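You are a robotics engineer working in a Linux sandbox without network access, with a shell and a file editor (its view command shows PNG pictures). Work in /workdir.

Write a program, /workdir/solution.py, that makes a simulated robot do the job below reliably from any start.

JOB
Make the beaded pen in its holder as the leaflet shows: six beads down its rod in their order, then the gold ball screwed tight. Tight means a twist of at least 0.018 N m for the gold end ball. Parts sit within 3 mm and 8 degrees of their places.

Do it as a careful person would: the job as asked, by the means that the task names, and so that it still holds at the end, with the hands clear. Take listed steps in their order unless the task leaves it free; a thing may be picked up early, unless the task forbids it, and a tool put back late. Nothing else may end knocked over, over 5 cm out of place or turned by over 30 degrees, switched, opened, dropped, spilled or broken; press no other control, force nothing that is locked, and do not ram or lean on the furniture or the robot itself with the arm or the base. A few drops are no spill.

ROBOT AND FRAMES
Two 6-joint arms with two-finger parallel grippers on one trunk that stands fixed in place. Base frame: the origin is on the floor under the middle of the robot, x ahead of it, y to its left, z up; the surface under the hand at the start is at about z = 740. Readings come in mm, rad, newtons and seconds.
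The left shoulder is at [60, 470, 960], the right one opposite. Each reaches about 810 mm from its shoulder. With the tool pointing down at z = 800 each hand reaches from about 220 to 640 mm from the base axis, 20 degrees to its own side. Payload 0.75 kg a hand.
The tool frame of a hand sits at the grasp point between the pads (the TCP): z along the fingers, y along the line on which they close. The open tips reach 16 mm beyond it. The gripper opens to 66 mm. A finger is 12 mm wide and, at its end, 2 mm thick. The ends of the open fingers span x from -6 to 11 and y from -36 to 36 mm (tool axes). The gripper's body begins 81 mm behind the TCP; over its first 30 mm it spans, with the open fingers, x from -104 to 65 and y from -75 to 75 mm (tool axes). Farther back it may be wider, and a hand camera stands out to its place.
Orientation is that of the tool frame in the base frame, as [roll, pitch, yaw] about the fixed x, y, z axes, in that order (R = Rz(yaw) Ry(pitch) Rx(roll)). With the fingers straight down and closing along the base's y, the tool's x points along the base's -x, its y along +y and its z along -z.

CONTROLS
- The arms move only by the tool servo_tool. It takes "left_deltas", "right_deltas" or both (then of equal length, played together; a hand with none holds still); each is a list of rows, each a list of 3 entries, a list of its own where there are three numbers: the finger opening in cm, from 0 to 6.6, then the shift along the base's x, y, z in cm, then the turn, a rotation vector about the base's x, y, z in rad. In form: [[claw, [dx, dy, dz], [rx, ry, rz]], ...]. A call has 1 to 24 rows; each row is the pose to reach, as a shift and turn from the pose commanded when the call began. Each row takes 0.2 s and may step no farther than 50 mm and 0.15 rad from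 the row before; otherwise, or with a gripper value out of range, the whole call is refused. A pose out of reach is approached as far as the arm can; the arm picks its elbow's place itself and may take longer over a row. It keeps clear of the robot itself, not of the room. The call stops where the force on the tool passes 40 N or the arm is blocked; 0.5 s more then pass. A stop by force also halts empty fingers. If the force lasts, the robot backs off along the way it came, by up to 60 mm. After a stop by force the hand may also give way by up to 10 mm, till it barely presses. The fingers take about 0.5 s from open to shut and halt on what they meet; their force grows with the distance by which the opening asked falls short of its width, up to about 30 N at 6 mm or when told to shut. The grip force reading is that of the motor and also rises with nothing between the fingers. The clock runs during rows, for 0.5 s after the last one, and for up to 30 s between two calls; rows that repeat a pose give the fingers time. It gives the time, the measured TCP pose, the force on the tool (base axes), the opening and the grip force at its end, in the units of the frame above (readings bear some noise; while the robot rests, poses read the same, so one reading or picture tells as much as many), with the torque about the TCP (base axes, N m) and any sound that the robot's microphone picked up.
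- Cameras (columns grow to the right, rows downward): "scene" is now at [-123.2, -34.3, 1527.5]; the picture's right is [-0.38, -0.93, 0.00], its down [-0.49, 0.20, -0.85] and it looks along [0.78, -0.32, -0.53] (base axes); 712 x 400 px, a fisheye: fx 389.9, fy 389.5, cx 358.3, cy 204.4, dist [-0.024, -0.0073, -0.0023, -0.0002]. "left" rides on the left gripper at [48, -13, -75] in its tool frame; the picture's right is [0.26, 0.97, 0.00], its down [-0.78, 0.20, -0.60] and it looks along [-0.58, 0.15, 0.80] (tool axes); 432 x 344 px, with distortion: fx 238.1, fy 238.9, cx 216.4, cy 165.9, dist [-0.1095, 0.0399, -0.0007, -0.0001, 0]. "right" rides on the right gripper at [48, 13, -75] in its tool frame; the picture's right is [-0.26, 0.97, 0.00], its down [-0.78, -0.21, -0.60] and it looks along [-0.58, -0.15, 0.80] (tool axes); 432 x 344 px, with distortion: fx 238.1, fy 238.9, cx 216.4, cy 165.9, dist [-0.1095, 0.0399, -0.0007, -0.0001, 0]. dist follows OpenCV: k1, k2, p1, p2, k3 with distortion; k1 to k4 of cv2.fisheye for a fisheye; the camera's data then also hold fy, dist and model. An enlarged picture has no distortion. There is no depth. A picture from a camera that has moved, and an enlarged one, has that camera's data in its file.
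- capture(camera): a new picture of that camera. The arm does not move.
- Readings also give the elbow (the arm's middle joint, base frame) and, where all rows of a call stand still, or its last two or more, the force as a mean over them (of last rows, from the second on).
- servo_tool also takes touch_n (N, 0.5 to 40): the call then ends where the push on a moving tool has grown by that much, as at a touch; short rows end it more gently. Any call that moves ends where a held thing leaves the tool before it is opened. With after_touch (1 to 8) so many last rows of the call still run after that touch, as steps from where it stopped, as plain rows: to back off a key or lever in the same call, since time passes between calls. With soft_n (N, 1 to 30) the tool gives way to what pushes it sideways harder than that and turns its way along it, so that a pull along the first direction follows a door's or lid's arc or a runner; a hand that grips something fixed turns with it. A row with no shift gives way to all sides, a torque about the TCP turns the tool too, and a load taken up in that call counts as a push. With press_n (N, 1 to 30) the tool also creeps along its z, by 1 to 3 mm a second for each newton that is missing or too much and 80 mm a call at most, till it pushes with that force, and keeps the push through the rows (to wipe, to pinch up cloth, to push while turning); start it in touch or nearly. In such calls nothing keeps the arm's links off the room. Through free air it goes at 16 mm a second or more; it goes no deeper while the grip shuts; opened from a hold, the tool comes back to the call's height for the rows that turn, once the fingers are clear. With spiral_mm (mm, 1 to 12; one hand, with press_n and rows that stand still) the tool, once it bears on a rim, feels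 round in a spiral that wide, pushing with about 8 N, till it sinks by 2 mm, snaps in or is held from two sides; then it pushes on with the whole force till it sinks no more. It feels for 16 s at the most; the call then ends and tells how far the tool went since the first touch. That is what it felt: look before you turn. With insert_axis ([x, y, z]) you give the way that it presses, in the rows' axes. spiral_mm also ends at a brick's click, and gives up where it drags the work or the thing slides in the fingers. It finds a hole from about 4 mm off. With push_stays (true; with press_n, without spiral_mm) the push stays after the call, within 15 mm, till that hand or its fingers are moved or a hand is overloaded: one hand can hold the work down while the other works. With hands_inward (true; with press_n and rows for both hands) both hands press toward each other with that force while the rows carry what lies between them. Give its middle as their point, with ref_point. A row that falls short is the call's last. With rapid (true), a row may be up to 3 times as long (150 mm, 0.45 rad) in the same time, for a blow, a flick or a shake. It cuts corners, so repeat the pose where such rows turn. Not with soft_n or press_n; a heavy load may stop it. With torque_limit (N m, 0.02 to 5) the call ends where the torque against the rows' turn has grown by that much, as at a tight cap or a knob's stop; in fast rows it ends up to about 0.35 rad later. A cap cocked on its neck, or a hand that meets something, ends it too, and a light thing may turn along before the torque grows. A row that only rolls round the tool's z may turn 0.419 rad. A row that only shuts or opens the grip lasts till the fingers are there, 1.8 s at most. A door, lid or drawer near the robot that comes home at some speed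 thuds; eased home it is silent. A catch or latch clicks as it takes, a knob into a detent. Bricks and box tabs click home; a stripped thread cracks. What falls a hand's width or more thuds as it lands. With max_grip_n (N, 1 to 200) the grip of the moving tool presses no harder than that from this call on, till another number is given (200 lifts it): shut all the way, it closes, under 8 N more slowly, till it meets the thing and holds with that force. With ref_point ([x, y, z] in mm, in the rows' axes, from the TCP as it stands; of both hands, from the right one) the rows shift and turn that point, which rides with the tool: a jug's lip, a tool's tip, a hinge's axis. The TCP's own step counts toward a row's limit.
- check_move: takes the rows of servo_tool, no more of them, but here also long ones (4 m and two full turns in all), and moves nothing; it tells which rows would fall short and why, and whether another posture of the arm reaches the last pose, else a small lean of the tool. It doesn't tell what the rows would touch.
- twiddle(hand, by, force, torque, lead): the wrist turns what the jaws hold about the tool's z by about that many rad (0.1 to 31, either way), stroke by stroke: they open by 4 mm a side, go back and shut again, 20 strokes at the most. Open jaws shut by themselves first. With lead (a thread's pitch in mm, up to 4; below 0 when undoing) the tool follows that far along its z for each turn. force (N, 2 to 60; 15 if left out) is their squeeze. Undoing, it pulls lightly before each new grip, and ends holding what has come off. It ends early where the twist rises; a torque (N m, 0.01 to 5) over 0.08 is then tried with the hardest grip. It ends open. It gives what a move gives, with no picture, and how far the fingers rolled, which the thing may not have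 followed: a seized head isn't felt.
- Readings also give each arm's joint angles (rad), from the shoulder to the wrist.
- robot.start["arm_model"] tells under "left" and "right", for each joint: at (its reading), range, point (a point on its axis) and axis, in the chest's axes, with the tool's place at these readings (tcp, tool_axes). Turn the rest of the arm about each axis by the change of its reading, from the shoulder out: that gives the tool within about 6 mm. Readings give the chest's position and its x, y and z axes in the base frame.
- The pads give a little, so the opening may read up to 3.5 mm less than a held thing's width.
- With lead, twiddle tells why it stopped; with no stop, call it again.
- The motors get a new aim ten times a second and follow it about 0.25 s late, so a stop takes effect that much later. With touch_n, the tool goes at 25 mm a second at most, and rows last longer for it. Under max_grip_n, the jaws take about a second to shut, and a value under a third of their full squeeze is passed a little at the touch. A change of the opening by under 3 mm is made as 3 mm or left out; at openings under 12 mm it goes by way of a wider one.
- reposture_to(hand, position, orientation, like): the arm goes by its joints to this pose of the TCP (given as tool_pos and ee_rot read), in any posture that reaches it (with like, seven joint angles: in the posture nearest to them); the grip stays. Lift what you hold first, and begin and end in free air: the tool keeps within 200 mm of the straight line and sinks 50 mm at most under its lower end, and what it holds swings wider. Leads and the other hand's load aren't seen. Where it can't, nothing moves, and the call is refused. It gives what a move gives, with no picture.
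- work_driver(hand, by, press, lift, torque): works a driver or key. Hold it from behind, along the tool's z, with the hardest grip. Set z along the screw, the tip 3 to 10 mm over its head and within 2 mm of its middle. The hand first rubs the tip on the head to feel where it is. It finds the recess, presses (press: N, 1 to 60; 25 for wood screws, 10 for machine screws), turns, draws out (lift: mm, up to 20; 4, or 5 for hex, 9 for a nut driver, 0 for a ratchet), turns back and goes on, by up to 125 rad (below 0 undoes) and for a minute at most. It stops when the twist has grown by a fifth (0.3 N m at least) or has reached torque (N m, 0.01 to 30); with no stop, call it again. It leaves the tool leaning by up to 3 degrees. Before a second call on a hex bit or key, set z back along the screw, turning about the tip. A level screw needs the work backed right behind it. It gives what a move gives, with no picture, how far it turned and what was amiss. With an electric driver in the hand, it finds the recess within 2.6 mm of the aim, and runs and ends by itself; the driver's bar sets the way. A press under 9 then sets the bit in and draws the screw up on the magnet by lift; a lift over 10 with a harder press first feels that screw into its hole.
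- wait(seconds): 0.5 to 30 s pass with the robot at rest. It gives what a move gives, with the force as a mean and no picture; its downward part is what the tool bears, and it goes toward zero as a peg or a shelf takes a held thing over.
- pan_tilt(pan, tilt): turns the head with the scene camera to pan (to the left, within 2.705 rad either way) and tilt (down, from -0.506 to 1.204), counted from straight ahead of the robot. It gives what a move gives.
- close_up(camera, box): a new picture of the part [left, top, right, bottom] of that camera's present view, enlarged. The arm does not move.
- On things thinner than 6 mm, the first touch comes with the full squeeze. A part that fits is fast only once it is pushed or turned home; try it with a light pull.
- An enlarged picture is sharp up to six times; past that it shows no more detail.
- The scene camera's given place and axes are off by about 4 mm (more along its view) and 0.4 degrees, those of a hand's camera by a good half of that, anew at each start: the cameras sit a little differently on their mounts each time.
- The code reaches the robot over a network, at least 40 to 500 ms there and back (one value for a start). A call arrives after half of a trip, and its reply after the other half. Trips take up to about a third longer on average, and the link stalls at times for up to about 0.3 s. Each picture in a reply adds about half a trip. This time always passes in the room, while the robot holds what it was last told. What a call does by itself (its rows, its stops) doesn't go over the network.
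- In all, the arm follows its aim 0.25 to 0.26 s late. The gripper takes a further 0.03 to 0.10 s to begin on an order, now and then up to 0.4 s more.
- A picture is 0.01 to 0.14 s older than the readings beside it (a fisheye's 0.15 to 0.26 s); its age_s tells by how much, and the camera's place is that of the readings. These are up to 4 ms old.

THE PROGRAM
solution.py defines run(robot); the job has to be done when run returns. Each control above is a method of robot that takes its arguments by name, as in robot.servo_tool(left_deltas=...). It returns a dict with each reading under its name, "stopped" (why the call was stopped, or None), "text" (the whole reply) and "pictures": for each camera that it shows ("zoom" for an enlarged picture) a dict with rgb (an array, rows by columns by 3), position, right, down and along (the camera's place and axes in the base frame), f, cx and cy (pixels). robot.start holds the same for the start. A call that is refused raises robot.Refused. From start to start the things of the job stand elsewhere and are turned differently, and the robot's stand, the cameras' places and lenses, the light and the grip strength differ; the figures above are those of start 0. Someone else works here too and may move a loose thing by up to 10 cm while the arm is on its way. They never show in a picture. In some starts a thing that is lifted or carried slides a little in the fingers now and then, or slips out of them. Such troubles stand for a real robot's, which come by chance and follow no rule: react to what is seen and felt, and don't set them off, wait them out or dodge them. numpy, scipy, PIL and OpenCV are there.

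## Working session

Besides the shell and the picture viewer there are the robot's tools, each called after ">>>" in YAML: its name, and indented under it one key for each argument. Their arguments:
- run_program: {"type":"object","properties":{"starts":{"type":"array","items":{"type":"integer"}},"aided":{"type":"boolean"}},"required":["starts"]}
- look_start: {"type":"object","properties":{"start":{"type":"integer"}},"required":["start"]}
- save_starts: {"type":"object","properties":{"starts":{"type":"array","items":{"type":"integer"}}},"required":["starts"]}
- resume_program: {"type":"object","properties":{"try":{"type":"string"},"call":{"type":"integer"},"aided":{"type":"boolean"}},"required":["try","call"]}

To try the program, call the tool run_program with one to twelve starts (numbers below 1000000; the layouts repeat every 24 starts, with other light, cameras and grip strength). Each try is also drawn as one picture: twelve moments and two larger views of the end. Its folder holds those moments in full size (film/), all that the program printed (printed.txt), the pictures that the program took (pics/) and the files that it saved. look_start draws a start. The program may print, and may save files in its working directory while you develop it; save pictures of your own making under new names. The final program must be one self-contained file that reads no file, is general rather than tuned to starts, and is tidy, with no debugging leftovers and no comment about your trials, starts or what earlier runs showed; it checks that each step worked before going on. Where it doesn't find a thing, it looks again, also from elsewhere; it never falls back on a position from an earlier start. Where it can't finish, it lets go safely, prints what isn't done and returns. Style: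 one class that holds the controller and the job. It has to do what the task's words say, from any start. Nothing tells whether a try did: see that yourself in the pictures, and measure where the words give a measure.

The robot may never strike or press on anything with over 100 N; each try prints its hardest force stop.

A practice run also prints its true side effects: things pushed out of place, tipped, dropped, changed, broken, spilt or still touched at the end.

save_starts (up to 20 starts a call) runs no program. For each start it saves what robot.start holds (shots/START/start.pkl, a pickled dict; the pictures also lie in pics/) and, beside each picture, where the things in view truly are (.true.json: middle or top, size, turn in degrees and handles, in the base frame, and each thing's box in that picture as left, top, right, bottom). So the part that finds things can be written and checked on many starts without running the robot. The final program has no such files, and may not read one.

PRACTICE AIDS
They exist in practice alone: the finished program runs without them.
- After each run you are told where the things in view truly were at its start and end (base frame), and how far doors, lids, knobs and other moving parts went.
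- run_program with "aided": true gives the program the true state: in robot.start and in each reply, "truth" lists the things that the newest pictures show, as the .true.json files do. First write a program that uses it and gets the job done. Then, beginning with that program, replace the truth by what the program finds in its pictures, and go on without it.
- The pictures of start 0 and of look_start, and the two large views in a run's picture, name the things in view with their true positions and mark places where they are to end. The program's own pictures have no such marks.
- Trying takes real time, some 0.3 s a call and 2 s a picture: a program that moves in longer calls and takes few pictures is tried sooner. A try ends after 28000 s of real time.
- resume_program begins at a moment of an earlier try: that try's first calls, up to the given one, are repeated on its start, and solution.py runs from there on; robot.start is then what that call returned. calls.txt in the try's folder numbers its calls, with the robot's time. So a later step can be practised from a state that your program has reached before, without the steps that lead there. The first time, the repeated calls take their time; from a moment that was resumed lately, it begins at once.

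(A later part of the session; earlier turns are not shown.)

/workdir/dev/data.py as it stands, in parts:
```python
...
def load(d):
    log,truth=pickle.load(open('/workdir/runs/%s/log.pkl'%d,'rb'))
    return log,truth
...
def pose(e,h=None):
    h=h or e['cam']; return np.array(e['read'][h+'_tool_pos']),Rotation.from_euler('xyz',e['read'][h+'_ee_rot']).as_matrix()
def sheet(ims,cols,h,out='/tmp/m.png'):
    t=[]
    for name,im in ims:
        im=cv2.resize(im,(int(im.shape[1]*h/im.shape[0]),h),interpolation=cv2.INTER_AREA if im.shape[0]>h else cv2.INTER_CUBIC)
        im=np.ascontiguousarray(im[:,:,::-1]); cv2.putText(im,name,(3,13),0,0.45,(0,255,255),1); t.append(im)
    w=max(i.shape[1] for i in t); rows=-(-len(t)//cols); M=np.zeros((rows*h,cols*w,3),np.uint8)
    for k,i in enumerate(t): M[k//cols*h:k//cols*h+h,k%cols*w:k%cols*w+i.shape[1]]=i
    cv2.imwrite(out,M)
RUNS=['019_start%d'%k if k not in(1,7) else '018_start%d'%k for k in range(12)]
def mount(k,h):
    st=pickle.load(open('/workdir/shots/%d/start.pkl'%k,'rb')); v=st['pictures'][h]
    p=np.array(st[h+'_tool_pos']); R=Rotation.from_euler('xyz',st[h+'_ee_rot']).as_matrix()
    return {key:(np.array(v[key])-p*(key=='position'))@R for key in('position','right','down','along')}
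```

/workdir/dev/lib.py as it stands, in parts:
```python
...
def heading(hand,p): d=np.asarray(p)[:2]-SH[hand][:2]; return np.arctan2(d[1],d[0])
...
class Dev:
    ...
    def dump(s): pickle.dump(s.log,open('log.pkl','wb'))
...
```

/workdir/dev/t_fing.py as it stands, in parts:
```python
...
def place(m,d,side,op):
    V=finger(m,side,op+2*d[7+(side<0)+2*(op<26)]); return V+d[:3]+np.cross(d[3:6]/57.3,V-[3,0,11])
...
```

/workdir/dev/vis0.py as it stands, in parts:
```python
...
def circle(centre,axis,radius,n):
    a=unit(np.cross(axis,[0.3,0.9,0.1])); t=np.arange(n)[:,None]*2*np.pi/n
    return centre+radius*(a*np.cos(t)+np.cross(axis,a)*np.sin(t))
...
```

```bash
cd /workdir
mkdir -p dev/parts && cat > dev/parts/1_head.py <<'E'
"""Threads six beads on the rod of a pen that stands in its holder, and screws the gold end ball on.

Lengths are in mm and angles in rad. The scene camera gives a rough map of the table. Whatever needs
precision is measured by the working hand's own camera, relative to that hand's fingers.
"""
from itertools import product
from types import SimpleNamespace as Record

import cv2
import numpy as np
from scipy.ndimage import gaussian_filter1d
from scipy.spatial.transform import Rotation

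UP = np.array([0.0, 0.0, 1.0])

# The arms. Joints: waist, shoulder, elbow, forearm roll, wrist pitch, wrist roll.
SIDE = {"left": -1, "right": 1}
SHOULDER = {"left": np.array([60.0, 470.0, 960.0]), "right": np.array([60.0, -470.0, 960.0])}
UPPER_ARM, FOREARM, HAND, ELBOW_KINK = 305.85, 300.0, 199.7, 0.196
JOINT_LOW = np.array([-2.9, -1.2, 0.53, -2.6, 0.25, -2.95])
JOINT_HIGH = np.array([2.9, 1.19, 2.6, 2.6, 2.1, 2.95])
JOINT_LAG = np.array([0.006, 0.014, 0.006, 0.004, 0.004, 0.004])  # how far friction keeps a joint short of its aim
PARKED = np.array([0.15, -0.05, 1.45, 0.0, 1.3, 0.0])
ROLL = np.array([0, 0, 0, 0, 0, 1.0])
GRIP_POINT = np.array([3.5, 0.0, 11.0])  # where a part's middle belongs, in the tool frame
CAMERA_KEYS = ("position", "right", "down", "along")

# The work.
TABLE, BOARD_TOP, PEDESTAL_TOP, PEG_TOP, HOLDER_TOP, COLLAR_TOP, ROD_TOP = 740, 752, 758, 764, 796, 817, 913
BOARD_SIZE, PLATE_SIZE = (104, 160), (50, 90)
PEGS = np.array([(28, 27), (28, -27), (-28, 54), (-28, 0), (-28, -54)], float)
ROD_RADIUS, MOUTH_RADIUS = 1.35, 3.1
WOOD = Record(tint=(0.425, 0.338), shade=(0.7, 1.8))
HOLDER = Record(tint=(0.47, 0.305), shade=(0.2, 0.7))


def solid(profile, tint, shade=(0.1, 2.0), sides=32):
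    """A turned part: (radius, height) corners of its upper half, its chromaticity and its range of brightness."""
    angles = np.arange(sides) * 2 * np.pi / sides
    vertices = np.array([(r * np.cos(a), r * np.sin(a), s * z) for r, z in profile for s in (-1, 1) for a in angles])
    size = np.mean([max(r * np.cos(a) + z * np.sin(a) for r, z in profile) for a in np.linspace(0, np.pi / 2, 10)])
    return Record(vertices=vertices, radius=profile[0][0], half=profile[-1][1], size=size, sides=sides,
                  tint=tint, shade=shade)


ROUND = [(np.sqrt(9.5**2 - z**2), z) for z in (0, 1.8, 3.5, 5.1, 6.5, 7.6, 8.5)]
FLAT = [(9.5, 3.2), (4.3, 5)]
FACETED = [(10.5, 4.5), (4.6, 7.5)]
RIBBED = [(12, 2.5), (10.9, 5.5), (9, 8.5), (3.9, 10.5)]
BALL = "gold end ball"
PARTS = {  # in the leaflet's order
    "white round bead": solid(ROUND, (0.335, 0.330), shade=(0.5, 3.0)),
    "teal faceted bead": solid(FACETED, (0.150, 0.421), sides=8),
    "black flat bead": solid(FLAT, (0.339, 0.327), shade=(0.0, 0.5)),
    "pink ribbed bead": solid(RIBBED, (0.439, 0.238)),
    "yellow flat bead": solid(FLAT, (0.486, 0.406)),
    "purple round bead": solid(ROUND, (0.324, 0.215)),
    BALL: solid([(8, 5), (4.6, 8)], (0.445, 0.361), shade=(0.15, 3.0)),
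}
SPARES = {
    "blue faceted bead": solid(FACETED, (0.15, 0.29), sides=8),
    "red round bead": solid(ROUND, (0.66, 0.17)),
    "green ribbed bead": solid(RIBBED, (0.25, 0.52)),
}


# ---------------------------------------------------------------- geometry

def unit(v):
    return np.asarray(v, float) / np.linalg.norm(v, axis=-1, keepdims=True)


def across(v, axis):
    """The share of v that is square to the axis."""
    return v - axis * (v @ axis)


def angle(a, b):
    return np.arccos(np.clip(a @ b, -1, 1))


def bearing(v):
    return np.arctan2(v[1], v[0])


def turn(axis, by):
    c, s = np.cos(by), np.sin(by)
    return np.array({"x": [[1, 0, 0], [0, c, -s], [0, s, c]], "y": [[c, 0, s], [0, 1, 0], [-s, 0, c]],
                     "z": [[c, -s, 0], [s, c, 0], [0, 0, 1]]}[axis], float)


def rotvec(R):
    return Rotation.from_matrix(R).as_rotvec()


def frame(axis, sideways=(0.3, 0.9, 0.1)):
    """Axes with z along the axis and y as near to sideways as can be."""
    y = unit(across(np.asarray(sideways, float), axis))
    return np.c_[np.cross(y, axis), y, axis]


def leaning(heading, tilt):
    """Tool axes with the fingers leaning toward the heading. A tilt above 0 has the camera on the low side."""
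    return turn("z", heading) @ turn("y", -tilt) @ np.diag([-1.0, 1.0, -1.0])


def forward(hand, q):
    """The tool's place and axes, and the elbow's place."""
    s = SIDE[hand]
    waist = turn("z", s * q[0])
    fore = waist @ turn("y", q[1] + q[2] - np.pi / 2)
    elbow = SHOULDER[hand] + waist @ turn("y", q[1] + ELBOW_KINK) @ UP * UPPER_ARM
    R = fore @ turn("x", s * q[3]) @ turn("y", q[4]) @ turn("x", s * q[5]) @ turn("y", np.pi / 2)
    return elbow + FOREARM * fore[:, 0] + HAND * R[:, 2], R, elbow


def inverse(hand, p, R, slack=0.0):
    """Joint angles for a tool pose, or None where it lies beyond the arm's easy range widened by slack."""
    wrist = p - HAND * R[:, 2] - SHOULDER[hand]
    span = np.linalg.norm(wrist)
    if not 150 < span < UPPER_ARM + FOREARM:
        return None
    bend = np.pi - np.arccos((UPPER_ARM**2 + FOREARM**2 - span**2) / (2 * UPPER_ARM * FOREARM))
    lift = np.arccos(wrist[2] / span) - np.arccos((UPPER_ARM**2 + span**2 - FOREARM**2) / (2 * UPPER_ARM * span))
    M = (turn("z", bearing(wrist)) @ turn("y", lift + bend - np.pi / 2)).T @ R
    swing, flex = np.arctan2(M[1, 2], -M[2, 2]), np.arccos(np.clip(M[0, 2], -1, 1))
    N = (turn("x", swing) @ turn("y", flex)).T @ M
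    s = SIDE[hand]
    q = np.array([s * bearing(wrist), lift - ELBOW_KINK, bend + ELBOW_KINK, s * swing, flex,
                  s * np.arctan2(N[1, 0], -N[2, 0])])
    room = slack * np.array([0.1, 0.02, 0.2, 0.3, 0.12, 0.08])
    return q if np.all(q > JOINT_LOW - room) and np.all(q < JOINT_HIGH + room) else None


def finger_corners(side, opening, length):
    """Corners of the wedge that ends a finger, in the tool frame."""
    corners = []
    for back in (0, length):
        for x, z in ((8.99 + 0.2 * back, 15.7 - back), (-0.85 - 0.349 * back, min(15.25, 15.7 - back))):
            corners += [(x, side * (opening / 2 + y), z) for y in (0.098 * back - 0.12, 0.443 * back + 1.59)]
    return np.array(corners)


def finger_spheres(opening):
    """Spheres (x, y, z, radius) that fill the fingers, in the tool frame."""
    spheres = []
    for back in (1, 5, 10, 17, 26, 38, 52, 66):
        r = min(1 + 0.23 * back, 13)
        spread = max(6 + 0.28 * back - r, 0)
        spheres += [(3.5 + i * spread, side * (opening / 2 + r), 16 - back, r) for i in (-1, 0, 1) for side in (-1, 1)]
    return np.array(spheres)


def body_spheres(hand):
    """Spheres that fill the gripper's body, its cameras and the wrist, in the tool frame."""
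    spheres = [(3 + x, y, -93, 17) for x in (-7, 7) for y in range(-60, 61, 20)]
    spheres += [(48, 13 * SIDE[hand], -75, 15), (30, 10 * SIDE[hand], -85, 9), (-45, 0, -125, 18)]
    spheres += [(x, y, z, 20) for x, z in ((-72, -120), (-96, -108)) for y in (-7, 7)]
    return np.array(spheres + [(0, 0, z, 34) for z in (-122, -148, -174, -200)], float)


def placed(spheres, p, R):
    return np.c_[p + spheres[:, :3] @ R.T, spheres[:, 3]]


def block(middle, top, size=(0, 0), yaw=0.0, radius=0.0):
    """An obstacle: an upright prism over a rectangle that is widened by a radius."""
    return middle[0], middle[1], size[0] / 2, size[1] / 2, yaw, radius, top


def gap(spheres, blocks):
    """The least distance between any sphere and any obstacle."""
    x, y, half_x, half_y, yaw, radius, top = np.asarray(blocks, float).T
    dx, dy = spheres[:, :1] - x, spheres[:, 1:2] - y
    a = np.abs(dx * np.cos(yaw) + dy * np.sin(yaw)) - half_x
    b = np.abs(dy * np.cos(yaw) - dx * np.sin(yaw)) - half_y
    beside = np.hypot(np.maximum(a, 0), np.maximum(b, 0)) + np.minimum(np.maximum(a, b), 0) - radius
    above = spheres[:, 2:3] - top
    apart = np.hypot(np.maximum(beside, 0), np.maximum(above, 0)) + np.minimum(np.maximum(beside, above), 0)
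    return float((apart - spheres[:, 3:]).min())
E
cat > dev/parts/2_vision.py <<'E'


# ---------------------------------------------------------------- pictures

def project(pic, points):
    d = np.asarray(points, float) - pic["position"]
    x = np.stack([d @ pic["right"], d @ pic["down"]], -1) / np.maximum(d @ pic["along"], 1.0)[..., None]
    r = np.linalg.norm(x, axis=-1, keepdims=True) + 1e-12
    if pic.get("model") == "fisheye":
        t = np.arctan(r)
        x = x * t / r * (1 + sum(k * t ** (2 * i + 2) for i, k in enumerate(pic["dist"])))
    elif "dist" in pic:
        x = x * (1 + pic["dist"][0] * r**2 + pic["dist"][1] * r**4)
    return x * [pic["f"], pic.get("fy", pic["f"])] + [pic["cx"], pic["cy"]]


def ray(pic, u):
    u = np.asarray(u, float)
    return unit(pic["along"] * pic["f"] + (u[..., :1] - pic["cx"]) * pic["right"] + (u[..., 1:] - pic["cy"]) * pic["down"])


def at_height(origin, direction, z):
    return origin + direction * (z - origin[2]) / direction[..., 2:]


def sample(image, u, border=cv2.BORDER_REPLICATE):
    u = np.asarray(u, np.float32)
    values = cv2.remap(image, u.reshape(-1, u.shape[-2], 2), None, cv2.INTER_LINEAR, borderMode=border)
    return values.reshape(u.shape[:-1] + image.shape[2:])


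def develop(pic, covers=()):
    """Adds "tone", the colours relative to the grey table, and "clear", which is 0 on the covering bodies."""
    rgb = cv2.GaussianBlur(pic["rgb"].astype(np.float32), (0, 0), 0.7) + 2
    clear = np.ones(rgb.shape[:2], np.float32)
    for corners in covers:
        cv2.fillConvexPoly(clear, cv2.convexHull(np.round(project(pic, corners)).astype(np.int32)), 0)
    pixels = rgb[::4, ::4][clear[::4, ::4] > 0]
    grey = pixels[(np.ptp(pixels, axis=1) < 0.13 * pixels.sum(1)) & (pixels.sum(1) > 210)]
    white = np.median(grey, 0) if len(grey) > 100 else np.float32([140, 133, 118])
    return dict(pic, tone=rgb / white, clear=cv2.erode(clear, np.ones((7, 7))))


def facing(pic, centre, scale, span, up=None):
    """The picture as a camera aimed straight at the centre would show it, with scale pixels to the mm."""
    along = unit(centre - pic["position"])
    down = unit(across(pic["down"] if up is None else -up, along))
    half = int(scale * span)
    view = dict(position=pic["position"], right=np.cross(down, along), down=down, along=along, cx=half, cy=half,
                f=scale * np.linalg.norm(centre - pic["position"]))
    pixels = np.stack(np.meshgrid(*[np.arange(2 * half + 1)] * 2), -1)
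    u = project(pic, pic["position"] + 100 * ray(view, pixels))
    smooth = cv2.GaussianBlur(pic["tone"], (0, 0), max(0.5 * pic["f"] / view["f"], 0.3))
    return dict(view, tone=sample(smooth, u), clear=sample(pic["clear"], u, cv2.BORDER_CONSTANT))


def likeness(tone, colour):
    """From 0 to 1, how well each pixel has the colour; paler or deeper tints of it count too."""
    shade = tone.mean(-1)
    off = tone[..., :2] / (3 * shade[..., None]) - colour.tint
    hue = np.array(colour.tint) - 1 / 3
    if np.linalg.norm(hue) > 0.05:
        deeper = off @ unit(hue)
        off = off - (deeper * np.where(deeper > 0, 0.75, 0.45))[..., None] * unit(hue)
    lit = np.clip((shade - colour.shade[0]) / 0.1 + 1, 0, 1) * np.clip((colour.shade[1] - shade) / 0.1, 0, 1)
    return (np.exp(-0.5 * (off**2).sum(-1) / 0.025**2) * lit).astype(np.float32)


def grain(view):
    """Edge directions as the cosine and sine of their doubled angle, faded where there is no edge."""
    root = np.sqrt(view["tone"])
    gx, gy = cv2.Sobel(root, cv2.CV_32F, 1, 0) / 8, cv2.Sobel(root, cv2.CV_32F, 0, 1) / 8
    xx, yy, xy = (gx * gx).sum(2), (gy * gy).sum(2), (gx * gy).sum(2)
    weight = view["clear"] / (xx + yy + 0.008**2)
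    return (xx - yy) * weight, 2 * xy * weight


def match(field, points, normals, weights):
    """For each place in the picture, how well its edges run along an outline laid there."""
    k = int(np.abs(points).max()) + 4
    kernel = np.zeros((2 * k + 1, 2 * k + 1, 2), np.float32)
    x, y = np.round(points + k).astype(int).T
    nx, ny = normals.T
    np.add.at(kernel, (y, x), (weights * np.array([nx * nx - ny * ny, 2 * nx * ny])).T)
    kernel = cv2.GaussianBlur(kernel, (0, 0), 0.9)
    return sum(cv2.filter2D(field[i], -1, kernel[..., i]) for i in (0, 1))


def outline(pic, corners, count):
    """Evenly spaced points on the silhouette of a convex body, and their outward normals in the picture."""
    u = project(pic, corners)
    hull = cv2.convexHull(u.astype(np.float32), returnPoints=False)[:, 0]
    hull = np.append(hull, hull[0])
    step = np.diff(u[hull], axis=0) + 1e-9
    run = np.concatenate([[0], np.cumsum(np.linalg.norm(step, axis=1))])
    marks = (np.arange(count) + 0.5) / count * run[-1]
    k = np.searchsorted(run, marks) - 1
    t = ((marks - run[k]) / np.diff(run)[k])[:, None]
    return corners[hull[k]] * (1 - t) + corners[hull[k + 1]] * t, unit(step[k])[:, ::-1] * [1, -1]


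def edges(pic, u, normals, reach, colour=None):
    """Offset in pixels and strength of the best colour step along each normal, with the colour on its inside."""
    s = np.arange(-reach - 6, reach + 6.1, 0.5)
    beside = np.linspace(-2.4, 2.4, 5)[:, None, None] * (normals[:, ::-1] * [1, -1])[:, None, None]
    tone = sample(pic["tone"], u[:, None, None] + s[:, None] * normals[:, None, None] + beside).mean(1)
    fine, coarse = (gaussian_filter1d(np.sqrt(tone), width, axis=1, order=1) for width in (1.6, 6))
    step = 2 * np.linalg.norm(fine - 0.8 * coarse, axis=2)
    merit = np.minimum(step, 0.02 + 0.1 * step) * np.exp(-0.5 * (s / (0.8 * reach)) ** 2)
    if colour:
        like = likeness(tone, colour)
        merit *= (0.15 + np.roll(like, 6, 1)) * (1.4 - np.roll(like, -6, 1))
    peak = (step >= np.roll(step, 1, 1)) & (step > np.roll(step, -1, 1)) & (np.abs(s) <= reach)
    i, k = np.arange(len(u)), np.clip((merit * peak).argmax(1), 1, len(s) - 2)
    a, b, c = step[i, k - 1], step[i, k], step[i, k + 1]
    return s[k] + 0.25 * (a - c) / np.minimum(a - 2 * b + c, -1e-9) * peak[i, k], b * peak[i, k]


def visible(pic, u):
    return sample(pic["clear"], u, cv2.BORDER_CONSTANT) > 0.99


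def leverage(pic, points, normals, pivot):
    """Pixels by which each outline point moves along its normal, per mm of shift and per rad of turn."""
    d = points - pic["position"]
    depth = (d @ pic["along"])[:, None]
    n = normals[:, :1] * pic["right"] + normals[:, 1:] * pic["down"]
    per_mm = (n - (n * d).sum(1, keepdims=True) / depth * pic["along"]) * pic["f"] / depth
    return np.c_[per_mm, np.cross(points - pivot, per_mm)]


def robust(J, wanted, weights, width, stiffness=0.0, rest=0.0):
    """Least squares for J x = wanted that discounts misfits over width and draws x toward rest."""
    x, stiffness = np.zeros(J.shape[1]), np.ones(J.shape[1]) * stiffness + 1e-9
    for ease in (2.4, 1.6, 1, 1):
        w = weights / (1 + ((wanted - J @ x) / (ease * width)) ** 2) ** 2
        x = np.linalg.solve((J.T * w) @ J + np.diag(stiffness), (J.T * w) @ wanted + stiffness * rest)
    return x


def mouth(part, centre, axis, radius=MOUTH_RADIUS):
    """Points on the rim of the hole at the end to which the axis points."""
    t = np.arange(24)[:, None] * np.pi / 12
    a = unit(np.cross(axis, [0.3, 0.9, 0.1]))[..., None, :]
    axis = axis[..., None, :]
    return centre + axis * part.half + radius * (a * np.cos(t) + np.cross(axis, a) * np.sin(t))


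def spot(pic, part, centre, span, R=None, depth=0.2, scale=2.5, allowed=None):
    """The likeliest place of a part within span of the line of sight to centre, and how well it shows there.

    Its distance may differ by the share depth. Without its axes R the part is sought as a ball.
    """
    view = facing(pic, centre, scale, span + 16)
    field, like = grain(view), likeness(view["tone"], part) * view["clear"]
    if R is None:
        normals = np.array([(np.cos(a), np.sin(a)) for a in np.arange(90) * np.pi / 45])
        points = normals * part.size * scale
    else:
        points, normals = outline(view, centre + part.vertices @ R.T, 90)
        points = project(view, points) - view["cx"]
    rows, columns = np.indices(like.shape)
    within = np.hypot(rows - view["cy"], columns - view["cx"]) <= span * scale
    if allowed:
        within = allowed(at_height(view["position"], ray(view, np.dstack([columns, rows])), TABLE + part.half))
    best = -1.0, centre
    for zoom in np.exp(np.linspace(-depth, depth, 2 * int(np.ceil(depth / 0.05)) + 1)):
        k = int(np.abs(points).max() * zoom)
        inside = cv2.fillConvexPoly(np.zeros((2 * k + 1,) * 2, np.float32), np.int32(np.round(0.8 * zoom * points + k)), 1)
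        merit = match(field, points * zoom, normals, 1 / 90) * cv2.filter2D(like, -1, inside / inside.sum()) * within
        _, top, _, u = cv2.minMaxLoc(merit)
        if top > best[0]:
            best = top, view["position"] + ray(view, u) * view["f"] / scale / zoom
    return best[1], best[0]


def fit(pic, part, centre, R, reaches=(1.6, 1.0, 0.6, 0.4, 0.3), freedom=0.3):
    """Moves the part's model until its silhouette and the rim of its hole lie on the picture's edges.

    score and hole tell which share of the two lies on an edge; freedom is how far R may be wrong.
    """
    scale = pic["f"] / ((centre - pic["position"]) @ pic["along"])
    first = centre, R
    for reach in reaches:
        reach = max(reach * scale, 2)
        points, normals = outline(pic, centre + part.vertices @ R.T, 72)
        off, strength = edges(pic, project(pic, points), normals, reach, part)
        toward = R[:, 2] @ unit(pic["position"] - centre)
        if toward < -0.3 or toward > 0.3 and part is not PARTS[BALL]:
            rim, rim_normals = outline(pic, mouth(part, centre, R[:, 2] * np.sign(toward)), 24)
            rim_off, rim_strength = edges(pic, project(pic, rim), rim_normals, min(reach, 0.5 * scale))
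            points, normals = np.r_[points, rim], np.r_[normals, rim_normals]
            off, strength = np.r_[off, rim_off], np.r_[strength, rim_strength]
        seen = visible(pic, project(pic, points))
        weights = seen * strength**2 / (strength**2 + 0.006**2)
        J = leverage(pic, points, normals, centre)
        x = robust(J, off, weights, 0.25 * reach, 0.5 / np.repeat([15, freedom], 3) ** 2,
                   np.r_[first[0] - centre, rotvec(first[1] @ R.T)])
        centre, R = centre + x[:3], Rotation.from_rotvec(x[3:]).as_matrix() @ R
    good = weights * np.exp(-0.5 * ((off - J @ x) / (0.3 + 0.08 * scale)) ** 2)
    inner = project(pic, centre + 0.7 * (points[:72] - centre))
    colour = (likeness(sample(pic["tone"], inner), part) * seen[:72]).sum() / max(seen[:72].sum(), 30)
    score = good[:72].sum() / max(seen[:72].sum(), 30) * min(colour / 0.4, 1)
    return Record(centre=centre, R=R, axis=R[:, 2], score=score, hole=good[72:].sum() / 24)


def hole_direction(pic, part, centre):
    """The direction from the part's middle in which the rim of a hole shows best."""
    k = np.arange(5000) + 0.5
    z = 1 - k / 2500
    axes = np.c_[np.sqrt(1 - z * z) * np.cos(k * 2.39996), np.sqrt(1 - z * z) * np.sin(k * 2.39996), z]
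    axes = axes[axes @ unit(pic["position"] - centre) > 0.3]
    light = np.log(pic["tone"].mean(2))
    rings = [project(pic, mouth(part, centre, axes, MOUTH_RADIUS + more)) for more in (-0.4, 0.4, 1.0)]
    inner, outer, beyond = (sample(light, ring) for ring in rings)
    contrast = np.sqrt(np.abs(inner - outer) + 0.01) - np.sqrt(np.abs(beyond - outer) + 0.01)
    return axes[(contrast * visible(pic, rings[2])).mean(1).argmax()]


def track(pic, part, centre, R, span, freedom=0.3):
    """The pose of a part that should lie within span of centre, turned about as R; None if it doesn't show."""
    start, _ = spot(pic, part, centre, span, R, depth=span / np.linalg.norm(centre - pic["position"]))
    fits = [fit(pic, part, c, R, freedom=freedom) for c in (start, centre)]
    best = max(fits, key=lambda f: f.score + f.hole)
    return best if best.score > 0.35 and np.linalg.norm(best.centre - centre) < span + 3 else None


def recognise(pic, part, centre, span, axis=UP):
    """The pose of a part within span of centre, whichever way it is turned; None if it doesn't show."""
    start, strength = spot(pic, part, centre, span)
    if strength < 0.12:
        return None
    spins = [turn("z", a) for a in ((0, 0.26, 0.52) if part.sides == 8 else (0,))]

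    def best_fit(middle, axes):
        return max((fit(pic, part, middle, frame(a) @ spin) for a in axes for spin in spins), key=merit)

    def merit(f):
        return f.score + max(f.hole - 0.3, 0) + 0.1 * (f.axis @ axis > 0.96)

    best = best_fit(start, [axis])
    if best.score < 0.55 or best.hole < 0.5:
        lying = [np.array([np.cos(a), np.sin(a), 0]) for a in np.arange(6) * np.pi / 6]
        middle = best.centre if best.score > 0.4 else start
        best = max(best, best_fit(middle, [-hole_direction(pic, part, middle), *lying]), key=merit)
    return best if best.score > 0.35 else None


def sight_rod(pic, tip, axis, bare, span):
    """Finds the rod's bare end within span of tip: a thin bar with a round, glinting top.

    Gives the line of sight to the middle of that top and the normal of the plane through camera and rod.
    """
    scale, r = 5.0, 5.0 * ROD_RADIUS
    length = scale * min(bare - 2.5, 40) * np.sin(angle(axis, unit(tip - pic["position"])))
    view = facing(pic, tip - ROD_RADIUS * axis, scale, span + length / scale + 4, axis)
    field, light = grain(view), np.log(view["tone"].mean(2))
    glint = cv2.GaussianBlur(light, (0, 0), 0.3 * scale) - cv2.GaussianBlur(light, (0, 0), 0.8 * scale)
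    glint = np.clip(cv2.dilate(glint, np.ones((7, 7))) / 0.12, 0, 1)
    rows, columns = np.indices(light.shape)
    within = np.hypot(rows - view["cy"], columns - view["cx"]) <= span * scale
    cap = np.array([(np.cos(a), -np.sin(a)) for a in np.linspace(0.3, np.pi - 0.3, 15)])
    top = match(field, cap * r, cap, 0.7 / 15) + 0.5 * glint
    shaft, beyond = np.arange(0, min(length, 70)), np.arange(-4.5 * r, -1.3 * r)
    weights = np.r_[np.full(len(shaft), 1 / len(shaft)), np.full(len(beyond), -0.5 / len(beyond))]
    best = -np.inf, None, None
    for slant in np.linspace(-0.2, 0.2, 9):
        down, right = np.array([np.sin(slant), np.cos(slant)]), np.array([np.cos(slant), -np.sin(slant)])
        line = np.r_[shaft, beyond][:, None] * down
        sides = [match(field, line + s * r * right, np.tile(right, (len(line), 1)), weights) for s in (-1, 1)]
        _, merit, _, u = cv2.minMaxLoc((np.minimum(*sides) + 0.3 * sum(sides) + top) * within)
        if merit > best[0]:
            best = merit, np.array(u, float), slant
    merit, u, slant = best
    for reach, run in ((0.7, min(length, 90)), (0.6, length), (0.4, length)):
        down, right = np.array([np.sin(slant), np.cos(slant)]), np.array([np.cos(slant), -np.sin(slant)])
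        t = np.arange(0, run, 2.0)
        middle, normals = u + t[:, None] * down, np.tile(right, (len(t), 1))
        (a, a_strength), (b, b_strength) = (edges(view, middle + s * r * right, s * normals, reach * scale) for s in (-1, 1))
        weights = np.minimum(np.minimum(a_strength, b_strength) / 0.004, 1) * visible(view, middle) / (1 + ((a + b) / 2.5) ** 4)
        x = robust(np.c_[np.ones(len(t)), t], (b - a) / 2, weights, 0.35 * reach * scale, [0.01, 100])
        u, slant = u + x[0] * right, slant + x[1]
    sight = ray(view, u)
    normal = unit(np.cross(sight, ray(view, u + 50 * np.array([np.sin(slant), np.cos(slant)]))))
    return Record(origin=pic["position"], sight=sight, normal=normal, length=length / scale, merit=merit)


def locate_rod(sightings, tip, axis, doubt):
    """The tip and direction of the rod that fit the sightings, given a guess that is doubt mm unsure."""
    rows, wanted = list(np.eye(3) / doubt), list((tip - ROD_RADIUS * axis) / doubt)
    spread = (np.eye(3) - np.outer(axis, axis)) / 0.06**2
    for s in sightings:
        for direction, error in ((s.normal, 0.2), (np.cross(s.normal, s.sight), 0.6)):
            rows.append(direction / error)
            wanted.append(direction @ s.origin / error)
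        spread += np.outer(s.normal, s.normal) * (s.length / 0.2) ** 2
    middle = np.linalg.lstsq(np.array(rows), np.array(wanted), rcond=None)[0]
    found = np.linalg.eigh(spread)[1][:, 0]
    found *= np.sign(found @ axis)
    return middle + ROD_RADIUS * found, found, np.abs(np.array(rows) @ middle - wanted)[3:].max()


def finger_correction(pics, openings):
    """Shift and turn that lay the finger models on their silhouettes, and the share of points that then fit."""
    shift, R = np.zeros(3), np.eye(3)
    for reach in (6, 4, 2.5, 1.5, 1, 0.6, 0.6):
        J, off, weights = [], [], []
        for (pic, opening), side in product(zip(pics, openings), (-1, 1)):
            corners = (finger_corners(side, opening, 40) - GRIP_POINT) @ R.T + GRIP_POINT + shift
            points, normals = outline(pic, corners, 150)
            near = points[:, 2] - shift[2] > -10
            points, normals, scale = points[near], normals[near], pic["f"] / 100
            u, s = project(pic, points), np.arange(-reach * scale, reach * scale, 0.25)
            rise = gaussian_filter1d(sample(pic["tone"].mean(2), u[:, None] + s[:, None] * normals[:, None]), 4, order=1)
            J.append(leverage(pic, points, normals, GRIP_POINT + shift) / scale)
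            off.append(s[rise.argmax(1)] / scale)
            weights.append((rise.max(1) > 0.007) * visible(pic, u))
        J, off, weights = np.concatenate(J), np.concatenate(off), np.concatenate(weights)
        x = robust(J, off, weights, reach / 3, np.repeat([0.002, 150 * reach**4], 3), np.r_[-shift, -rotvec(R)])
        shift, R = shift + x[:3], Rotation.from_rotvec(x[3:]).as_matrix() @ R
    return shift, R, np.mean(weights * (np.abs(off - J @ x) < 0.12))


def from_above(pics, z, colour):
    """A map of a colour over the table at height z, and the place of each of its 2 mm cells."""
    x, y = np.meshgrid(np.arange(250, 780, 2.0), np.arange(-480, 560, 2.0))
    places = np.dstack([x, y, np.full_like(x, z)])
    like, count = np.zeros(x.shape, np.float32), np.full(x.shape, 1e-3, np.float32)
    for pic in pics:
        u = project(pic, places)
        clear = sample(pic["clear"], u, cv2.BORDER_CONSTANT)
        like += clear * sample(likeness(pic["tone"], colour), u)
        count += clear
    return np.minimum(like / count / 0.6, 1), places


def rectangles(pics, z, colour, size, count):
    """Middle and yaw of up to count rectangles of that colour and size that lie at height z."""
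    like, places = from_above(pics, z, colour)
    k = int(np.hypot(*size) / 4) + 8
    x, y = np.meshgrid(*[np.arange(-k, k + 1) * 2.0] * 2)
    yaws, merits = np.radians(np.arange(-90, 90, 2)), []
    for yaw in yaws:
        out = np.maximum(np.abs(x * np.cos(yaw) + y * np.sin(yaw)) - size[0] / 2,
                         np.abs(y * np.cos(yaw) - x * np.sin(yaw)) - size[1] / 2)
        inside, border = (out < 0) * (1 + 3 * (out > -8)), (out > 0) & (out < 8)
        merits.append(cv2.filter2D(like, -1, np.float32(inside / inside.sum() - border / border.sum())))
    merit, best = np.max(merits, 0), np.argmax(merits, 0)
    found = []
    for _ in range(count):
        _, top, _, (column, row) = cv2.minMaxLoc(merit)
        if top > 0.55:
            found.append(Record(middle=places[row, column], yaw=yaws[best[row, column]], merit=top))
        merit[np.linalg.norm(places - places[row, column], axis=2) < min(size)] = 0
    return found
E
cat > dev/build.sh <<'E'
#!/bin/sh
cd /workdir/dev && cat parts/*.py > job.py
E
chmod +x dev/build.sh; dev/build.sh
cat > dev/t_rod.py <<'E'
import sys; sys.path.insert(0,'/workdir/dev')
from data import *
from job import *
import time
np.set_printoptions(precision=2,suppress=True,linewidth=170)
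_,DD=pickle.load(open('/workdir/dev/fing.pkl','rb'))
cal={}; out=[]
for k in range(12):
    log,truth=load(RUNS[k]); pen=truth['pink pen blank']['centre']
    for h in SIDE:
        m0=mount(k,h); C0=np.array([m0[x] for x in CAMERA_KEYS[1:]])
        es=[e for e in log if e['cam']==h]
        m0['position']=np.mean([(e['pic']['position']-pose(e)[0])@pose(e)[1] for e in es],0)
        fe=[e for e in es if e['name'][:4]=='fing']
        sh,Rc,q=finger_correction([develop(dict(pic(e),**m0)) for e in fe],[e['read'][h+'_opening'] for e in fe])
        m={key:(m0[key]-(sh+GRIP_POINT)*(key=='position'))@Rc+GRIP_POINT*(key=='position') for key in m0}; cal[k,h]=m0,m
        line=f"{k} {h[0]} {q:.2f} {sh+mount(k,h)['position']-m0['position']-DD[k,h][:3]}"
        re=[e for e in es if e['name'][:3]=='rod']
        if re:
          for src in('cam','read'):
            S=[]; tip=np.array([pen[0],pen[1],913.])
            for e in re:
                p=pic(e)
                if src=='cam': R=np.array([p[x] for x in CAMERA_KEYS[1:]]).T@C0; P=p['position']-R@m0['position']
                else: P,R=pose(e)
                p.update({key:R@m[key]+P*(key=='position') for key in m})
                p=develop(p,[finger_corners(s,18,60)@R.T+P for s in(-1,1)]); t0=time.time()
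                S.append(sight_rod(p,tip,UP,96,22)); dt=time.time()-t0
            a=locate_rod(S[1:3],tip,UP,30); b=locate_rod(S[4:6],tip,UP,30); c=locate_rod(S,tip,UP,30)
            H=turn('z',bearing(tip-SHOULDER[h])); d=(a[0]-b[0])@H*[1,SIDE[h],1]
            out.append((src,*d,c[2],*[(s.normal@(a[0]-s.origin)) for s in (S[0],S[3])]))
            if src=='cam': line+=f" merit {min(s.merit for s in S):.2f} roll-shift {d} res {c[2]:.1f} off {a[0]-tip} ax {np.degrees(a[1][:2])} {np.degrees((a[1]-b[1])[:2])}"
        print(line)
for src in('cam','read'):
    o=np.array([x[1:] for x in out if x[0]==src]); print(src,np.median(o,0),o.std(0))
print(dt); pickle.dump(cal,open('/workdir/dev/cal.pkl','wb'))
E
python3 dev/t_rod.py
```

```text
0 l 0.98 [-0.07  0.02  0.16] merit 2.00 roll-shift [-2.04 -0.54  2.07] res 3.8 off [-1.45 -3.61  3.25] ax [-1.12  2.24] [-0.56  0.33]
0 r 0.98 [ 0.01  0.01 -0.14] merit 1.60 roll-shift [ 6.99 -1.46  1.05] res 17.7 off [-0.26  1.4  -2.67] ax [0.3  1.57] [-0.18  0.2 ]
1 l 0.95 [-0.05  0.01  0.22] merit 2.40 roll-shift [-0.74  0.38  0.84] res 1.6 off [-0.61 -5.62  1.61] ax [-1.86  1.13] [-0.41  0.13]
1 r 0.98 [-0.19 -0.06  0.57]
2 l 0.97 [-0.05  0.03  0.22] merit 2.12 roll-shift [-2.02  0.53  2.29] res 3.0 off [-3.   -2.41  7.58] ax [0.92 4.48] [ 0.37 -0.15]
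2 r 0.99 [-0.05 -0.02  0.16] merit 1.95 roll-shift [ 1.24  0.04 -1.33] res 3.5 off [-0.13  8.37 -3.14] ax [-4.29  3.67] [-0.58 -0.3 ]
3 l 0.98 [-0.1   0.04  0.27] merit 2.13 roll-shift [-0.13 -0.34  0.75] res 3.1 off [ 0.28 -5.86  1.76] ax [-3.51 -1.14] [ 0.22 -0.19]
3 r 0.97 [-0.06 -0.02  0.2 ]
4 l 0.96 [ 0.03 -0.01 -0.02] merit 1.72 roll-shift [  6.74  -3.26 -19.66] res 24.4 off [ 2.37  3.93 -5.41] ax [ 0.51 -1.84] [ 7.16 -3.37]
4 r 0.99 [ 0.02  0.01 -0.  ] merit 2.19 roll-shift [ 1.61 -0.72 -1.41] res 3.9 off [ 0.93  1.95 -1.74] ax [-2.67  2.64] [1.32 0.75]
5 l 0.97 [-0.12  0.05  0.33] merit 2.22 roll-shift [ 1.66  0.46 -1.55] res 4.8 off [-1.83  2.35  0.61] ax [2.76 3.44] [ 0.1  -0.06]
5 r 0.98 [ 0.05  0.01 -0.11] merit 2.15 roll-shift [-0.62  0.13  1.11] res 2.0 off [-2.95  1.41  3.98] ax [ 1.24 -2.16] [-0.18 -0.04]
6 l 1.00 [-0.19  0.07  0.58] merit 1.86 roll-shift [ 1.97  0.17 -1.52] res 2.6 off [  0.65 -11.    -4.47] ax [-3.58 -0.06] [ 0.66 -0.02]
6 r 0.98 [-0.12 -0.05  0.38] merit 2.21 roll-shift [ 1.31 -0.33 -1.28] res 2.4 off [-0.33  2.23 -3.14] ax [-0.5   3.48] [1.2  1.04]
7 l 0.99 [-0.07  0.02  0.29]
7 r 0.97 [-0.05 -0.01  0.11] merit 2.13 roll-shift [ 0.96 -0.12 -0.63] res 2.1 off [-0.35 -0.07 -0.19] ax [ 0.6  -1.04] [-0.03 -0.01]
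8 l 0.97 [-0.03  0.01  0.19] merit 2.06 roll-shift [ 0.75 -0.4  -0.72] res 2.0 off [ 0.66  2.8  -0.49] ax [-0.96 -1.36] [-0.08  0.04]
8 r 0.98 [-0.03  0.01 -0.05] merit 2.07 roll-shift [ 0.65 -0.56 -1.17] res 2.0 off [-0.65 -1.47  0.54] ax [ 0.71 -0.89] [0.31 0.09]
9 l 0.95 [-0.22  0.06  0.43] merit 2.45 roll-shift [ 2.8  -1.06 -3.16] res 3.7 off [ 0.08  1.56 -6.27] ax [-0.87 -3.67] [-0.16  0.08]
9 r 1.00 [-0.15 -0.04  0.49]
10 l 0.93 [ 0.07 -0.02 -0.2 ] merit 2.46 roll-shift [ 0.85  0.07 -0.6 ] res 1.6 off [ 0.4   6.51 -2.53] ax [ 1.98 -0.34] [-0.08  0.15]
10 r 0.86 [-0.01 -0.   -0.09] merit 2.06 roll-shift [ 1.02  0.15 -0.63] res 3.5 off [-1.75  0.77  3.97] ax [ 1.91 -3.41] [0.23 0.3 ]
11 l 0.99 [-0.09  0.01  0.23] merit 2.37 roll-shift [ 0.23 -0.22 -0.13] res 0.9 off [ 0.55  0.63 -0.57] ax [-0.05  0.1 ] [ 0.22 -0.21]
11 r 0.98 [-0.02  0.    0.07] merit 2.14 roll-shift [ 0.02 -0.2   0.66] res 1.6 off [ 0.93 -4.07 -0.2 ] ax [0.33 0.86] [-0.12 -0.02]
cam [ 0.9  -0.21 -0.63  2.78 -0.03 -0.05] [2.24 0.82 4.43 5.7  0.33 0.26]
read [ 0.26 -0.08  0.24  3.05 -0.02  0.  ] [2.05 0.79 4.3  5.68 0.34 0.36]
0.815218448638916
```

```bash
cd /workdir && cat > dev/show.py <<'E'
import sys; sys.path.insert(0,'/workdir/dev')
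from data import *
import job
from job import *
def pt(u): return tuple(np.round(np.asarray(u)*2+.5).astype(int))
def big(p): return cv2.resize((255*np.clip(p['rgb']/np.percentile(p['rgb'],99.5),0,1)**.85).astype(np.uint8),None,fx=2,fy=2,interpolation=cv2.INTER_CUBIC)
def draw_rod(im,p,s,dist=120):
    c=s.origin+s.sight*dist; d=np.cross(s.normal,s.sight); u=project(p,c)
    cv2.circle(im,pt(u),int(2*ROD_RADIUS*p['f']/dist)+3,(255,0,0),1)
    for t in np.arange(4,s.length+1,4): cv2.circle(im,pt(project(p,c+d*t)),1,(255,0,0),-1)
    return im
def draw_fit(im,p,part,f,col=(0,255,0)):
    P,_=outline(p,f.centre+part.vertices@f.R.T,40)
    for u in project(p,P): cv2.circle(im,pt(u),1,col,-1)
    a=f.R[:,2]*np.sign(f.R[:,2]@(p['position']-f.centre))
    for u in project(p,mouth(part,f.centre,a))[::2]: cv2.circle(im,pt(u),1,col,-1)
    return im
def crop(im,p,c,r):
    s=int(2*r*p['f']/((c-p['position'])@p['along'])); return cv2.getRectSubPix(im,(2*s,2*s),tuple(float(x) for x in project(p,c)*2))
def calibrated(k,e,op,cal=pickle.load(open('/workdir/dev/cal.pkl','rb'))):
    m0,m=cal[k,e['cam']]; p=pic(e); C0=np.array([m0[x] for x in CAMERA_KEYS[1:]])
    R=np.array([p[x] for x in CAMERA_KEYS[1:]]).T@C0; P=p['position']-R@m0['position']
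    p.update({key:R@m[key]+P*(key=='position') for key in m})
    return develop(p,[finger_corners(s,op,60)@R.T+P for s in(-1,1)])
E
cat > /tmp/a.py <<'E'
import sys; sys.path.insert(0,'/workdir/dev')
from show import *
ims=[]
for k,h in((0,'right'),(4,'left')):
    log,truth=load(RUNS[k]); pen=truth['pink pen blank']['centre']; tip=np.array([pen[0],pen[1],913.])
    for e in log:
        if e['cam']==h and e['name'] in('rod1','rod2','rod4','rod5'):
            p=calibrated(k,e,18); s=sight_rod(p,tip,UP,96,22); ims.append((f"{k} {e['name']} {s.merit:.2f}",draw_rod(big(p),p,s)))
sheet(ims,4,290)
E
python3 /tmp/a.py
```

```text
(no output)
```

View /tmp/m.png

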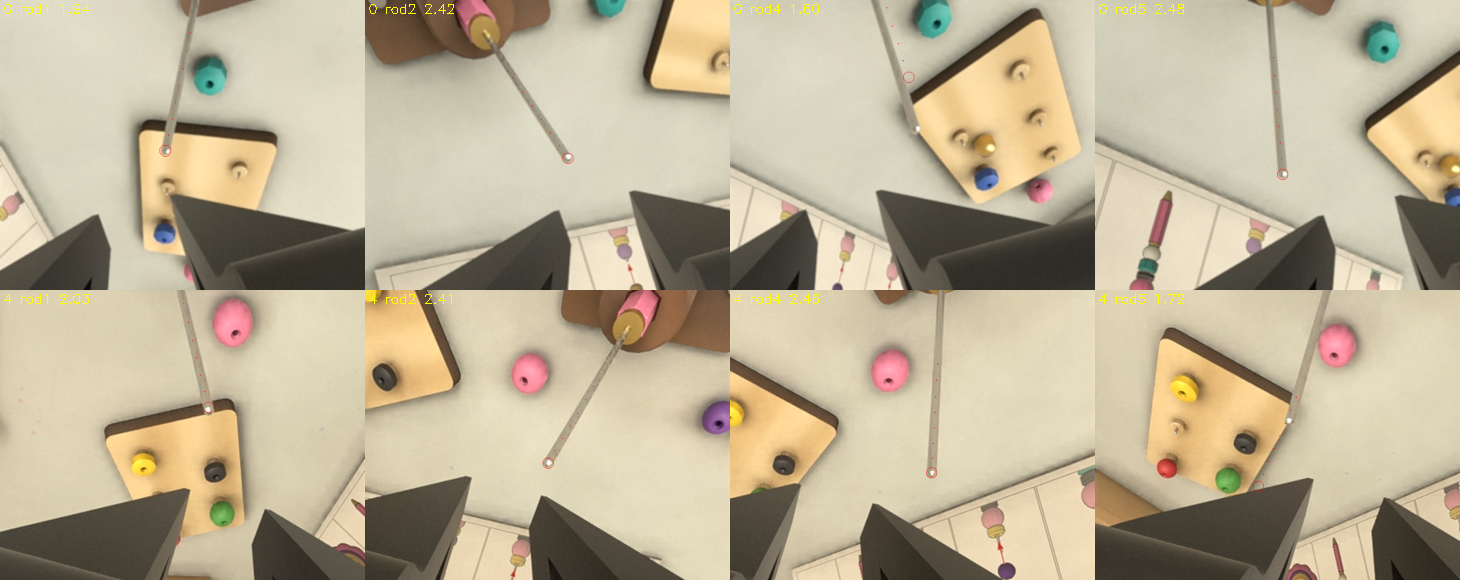

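```bash
cd /workdir && python3 - <<'E'
s=open('dev/parts/2_vision.py').read()
a=s.index('def sight_rod'); b=s.index('def locate_rod')
new='''def rod_merit(view, r, length, slant):
    """For each place, how much it looks like the round, glinting top of a grey bar that hangs from it at this slant."""
    field, light = grain(view, 0.014), cv2.GaussianBlur(np.log(view["tone"].min(2)), (0, 0), 0.15 * r)
    ring = np.zeros((2 * int(r) + 1,) * 2, np.uint8)
    glint = light - cv2.dilate(light, cv2.circle(ring, (int(r),) * 2, int(0.75 * r), 1))
    glint = np.clip(cv2.dilate(glint * view["clear"], np.ones((7, 7))) / 0.15, 0, 1)
    cap = np.array([(np.cos(a), -np.sin(a)) for a in np.linspace(0.3, np.pi - 0.3, 15)])
    top = match(field, cap * r, cap, 0.7 / 15) + 0.8 * glint
    shaft, beyond = np.arange(0, length), np.arange(-4.5 * r, -1.3 * r)
    weights = np.r_[np.full(len(shaft), 1 / len(shaft)), np.full(len(beyond), -0.5 / len(beyond))]
    grey, merits = likeness(view["tone"], STEEL), []
    for down, right in ((np.array([np.sin(a), np.cos(a)]), np.array([np.cos(a), -np.sin(a)])) for a in slant):
        line, normals = np.r_[shaft, beyond][:, None] * down, np.tile(right, (len(weights), 1))
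        sides = [match(field, line + s * r * right, normals, weights) for s in (-1, 1)]
        body = cv2.filter2D(grey, -1, stencil(line[:len(shaft)], weights[:len(shaft), None]))
        merits.append(np.minimum(*sides) + 0.3 * sum(sides) + 0.5 * body + top)
    return np.max(merits, 0), slant[np.argmax(merits, 0)]


def sight_rod(pic, tip, axis, bare, span):
    """The rod's bare end within span of tip, or None if it doesn't show.

    Gives the line of sight to the middle of its round top and the normal of the plane through camera and rod.
    """
    scale, r = 5.0, 5.0 * ROD_RADIUS
    length = scale * min(bare - 2.5, 40) * np.sin(angle(axis, unit(tip - pic["position"])))
    view = facing(pic, tip - ROD_RADIUS * axis, scale, span + 15, axis)
    merits, slants = rod_merit(view, r, min(length, 70), np.linspace(-0.2, 0.2, 9))
    _, merit, _, (column, row) = cv2.minMaxLoc(merits * within(view, span * scale))
    top, slant = view["position"] + ray(view, (column, row)) * view["f"] / scale, slants[row, column]
    view = facing(pic, top, scale, length / scale + 4, -view["down"])
    u = np.array([view["cx"], view["cy"]], float)
    for reach, run in ((0.7, min(length, 90)), (0.6, length), (0.4, length)):
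        down, right = np.array([np.sin(slant), np.cos(slant)]), np.array([np.cos(slant), -np.sin(slant)])
        t = np.arange(0, run, 2.0)
        middle, normals = u + t[:, None] * down, np.tile(right, (len(t), 1))
        (a, a_step), (b, b_step) = (edges(view, middle + s * r * right, s * normals, reach * scale) for s in (-1, 1))
        weights = np.minimum(np.minimum(a_step, b_step) / 0.004, 1) * visible(view, middle) / (1 + ((a + b) / 2.5) ** 4)
        x = robust(np.c_[np.ones(len(t)), t], (b - a) / 2, weights, 0.35 * reach * scale, [0.01, 100])
        u, slant = u + x[0] * right, slant + x[1]
    sight = ray(view, u)
    normal = unit(np.cross(sight, ray(view, u + 50 * np.array([np.sin(slant), np.cos(slant)]))))
    sighting = Record(origin=pic["position"], sight=sight, normal=normal, length=length / scale, merit=merit)
    return sighting if merit > 1.2 else None


'''
s=s[:a]+new+s[b:]
s=s.replace("def grain(view):","def grain(view, faint):").replace("(xx + yy + 0.008**2)","(xx + yy + faint**2)").replace("field, like = grain(view), ","field, like = grain(view, 0.008), ")
s=s.replace('''faded where there is no edge."""''','''faded where an edge is faint."""''')
a=s.index('def match('); b=s.index('def outline(')
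s=s[:a]+'''def stencil(points, values):
    """A filter kernel that holds the values at the points."""
    k = int(np.abs(points).max()) + 4
    kernel = np.zeros((2 * k + 1, 2 * k + 1, values.shape[1]), np.float32)
    x, y = np.round(points + k).astype(int).T
    np.add.at(kernel, (y, x), values)
    return cv2.GaussianBlur(kernel, (0, 0), 0.9)


def match(field, points, normals, weights):
    """For each place in the picture, how well its edges run along an outline laid there."""
    nx, ny = normals.T
    kernel = stencil(points, (weights * np.array([nx * nx - ny * ny, 2 * nx * ny])).T)
    return sum(cv2.filter2D(field[i], -1, kernel[..., i]) for i in (0, 1))


def pixels(view):
    return np.dstack(np.meshgrid(*[np.arange(2 * view["cx"] + 1)] * 2))


def within(view, radius):
    return np.linalg.norm(pixels(view) - view["cx"], axis=2) <= radius


'''+s[b:]
s=s.replace('''    pixels = np.stack(np.meshgrid(*[np.arange(2 * half + 1)] * 2), -1)
    u = project(pic, pic["position"] + 100 * ray(view, pixels))''','''    u = project(pic, pic["position"] + 100 * ray(view, pixels(view)))''')
s=s.replace('''    pixels = rgb[::4, ::4][clear[::4, ::4] > 0]
    grey = pixels[(np.ptp(pixels, axis=1) < 0.13 * pixels.sum(1)) & (pixels.sum(1) > 210)]''','''    some = rgb[::4, ::4][clear[::4, ::4] > 0]
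    grey = some[(np.ptp(some, axis=1) < 0.13 * some.sum(1)) & (some.sum(1) > 210)]''')
s=s.replace('''    rows, columns = np.indices(like.shape)
    within = np.hypot(rows - view["cy"], columns - view["cx"]) <= span * scale
    if allowed:
        within = allowed(at_height(view["position"], ray(view, np.dstack([columns, rows])), TABLE + part.half))
''','''    area = within(view, span * scale)
    if allowed:
        area = allowed(at_height(view["position"], ray(view, pixels(view)), TABLE + part.half))
''').replace("inside / inside.sum()) * within","inside / inside.sum()) * area")
open('dev/parts/2_vision.py','w').write(s)
s=open('dev/parts/1_head.py').read()
s=s.replace("HOLDER = Record","STEEL = Record(tint=(0.338, 0.330), shade=(0.45, 0.97))\nHOLDER = Record")
open('dev/parts/1_head.py','w').write(s)
E
dev/build.sh; cat > /tmp/a.py <<'E'
import sys,time; sys.path.insert(0,'/workdir/dev')
from show import *
np.set_printoptions(precision=2,suppress=True,linewidth=170)
orig=job.rod_merit; last={}
def rm(view,*a):
    m,s=orig(view,*a); last['m']=m*within(view,110); last['v']=view; return m,s
job.rod_merit=rm; o=[];T=[]
for k in range(12):
    log,truth=load(RUNS[k]); pen=truth['pink pen blank']['centre']; tip=np.array([pen[0],pen[1],913.])
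    for e in log:
        if e['name'][:3]=='rod':
            p=calibrated(k,e,18); t0=time.time(); s=sight_rod(p,tip,UP,96,22); dt=time.time()-t0; m=last['m'].copy(); _,a,_,u=cv2.minMaxLoc(m); cv2.circle(m,u,12,0,-1)
            o.append((a,m.max(),k,e['cam'][0],e['name'])); t=last['v']['tone'][u[1]+15:u[1]+25,u[0]].mean(0); T.append([*(t/t.sum())[:2],t.mean()])
print(dt,np.percentile([x[0] for x in o],[0,5,50]),np.percentile([x[1] for x in o],[50,95,100])); print([(round(x[0],2),round(float(x[1]),2),*x[2:]) for x in sorted(o,key=lambda x:x[0]-x[1])[:6]])
print(np.percentile(T,[0,5,50,95,100],axis=0).T*100)
E
python3 /tmp/a.py;  python3 dev/t_rod.py | tail -3
```

```text
0.5446772575378418 [1.91 2.55 3.08] [1.76 1.99 2.25]
[(2.08, 1.72, 10, 'r', 'rod1'), (1.91, 1.46, 0, 'r', 'rod4'), (2.46, 1.85, 11, 'r', 'rod1'), (2.21, 1.45, 4, 'l', 'rod5'), (2.34, 1.54, 6, 'r', 'rod1'), (2.79, 1.94, 10, 'r', 'rod5')]
[[33.24 33.46 34.02 35.28 35.79]
 [32.91 33.1  33.29 33.49 33.64]
 [64.74 66.81 74.05 78.02 79.4 ]]
cam [ 0.9  -0.16 -0.74  2.58 -0.03 -0.05] [1.29 0.46 1.49 1.06 0.32 0.26]
read [ 0.16 -0.05  0.27  2.74 -0.02 -0.05] [1.2  0.44 1.36 1.   0.34 0.36]
0.521557092666626
```

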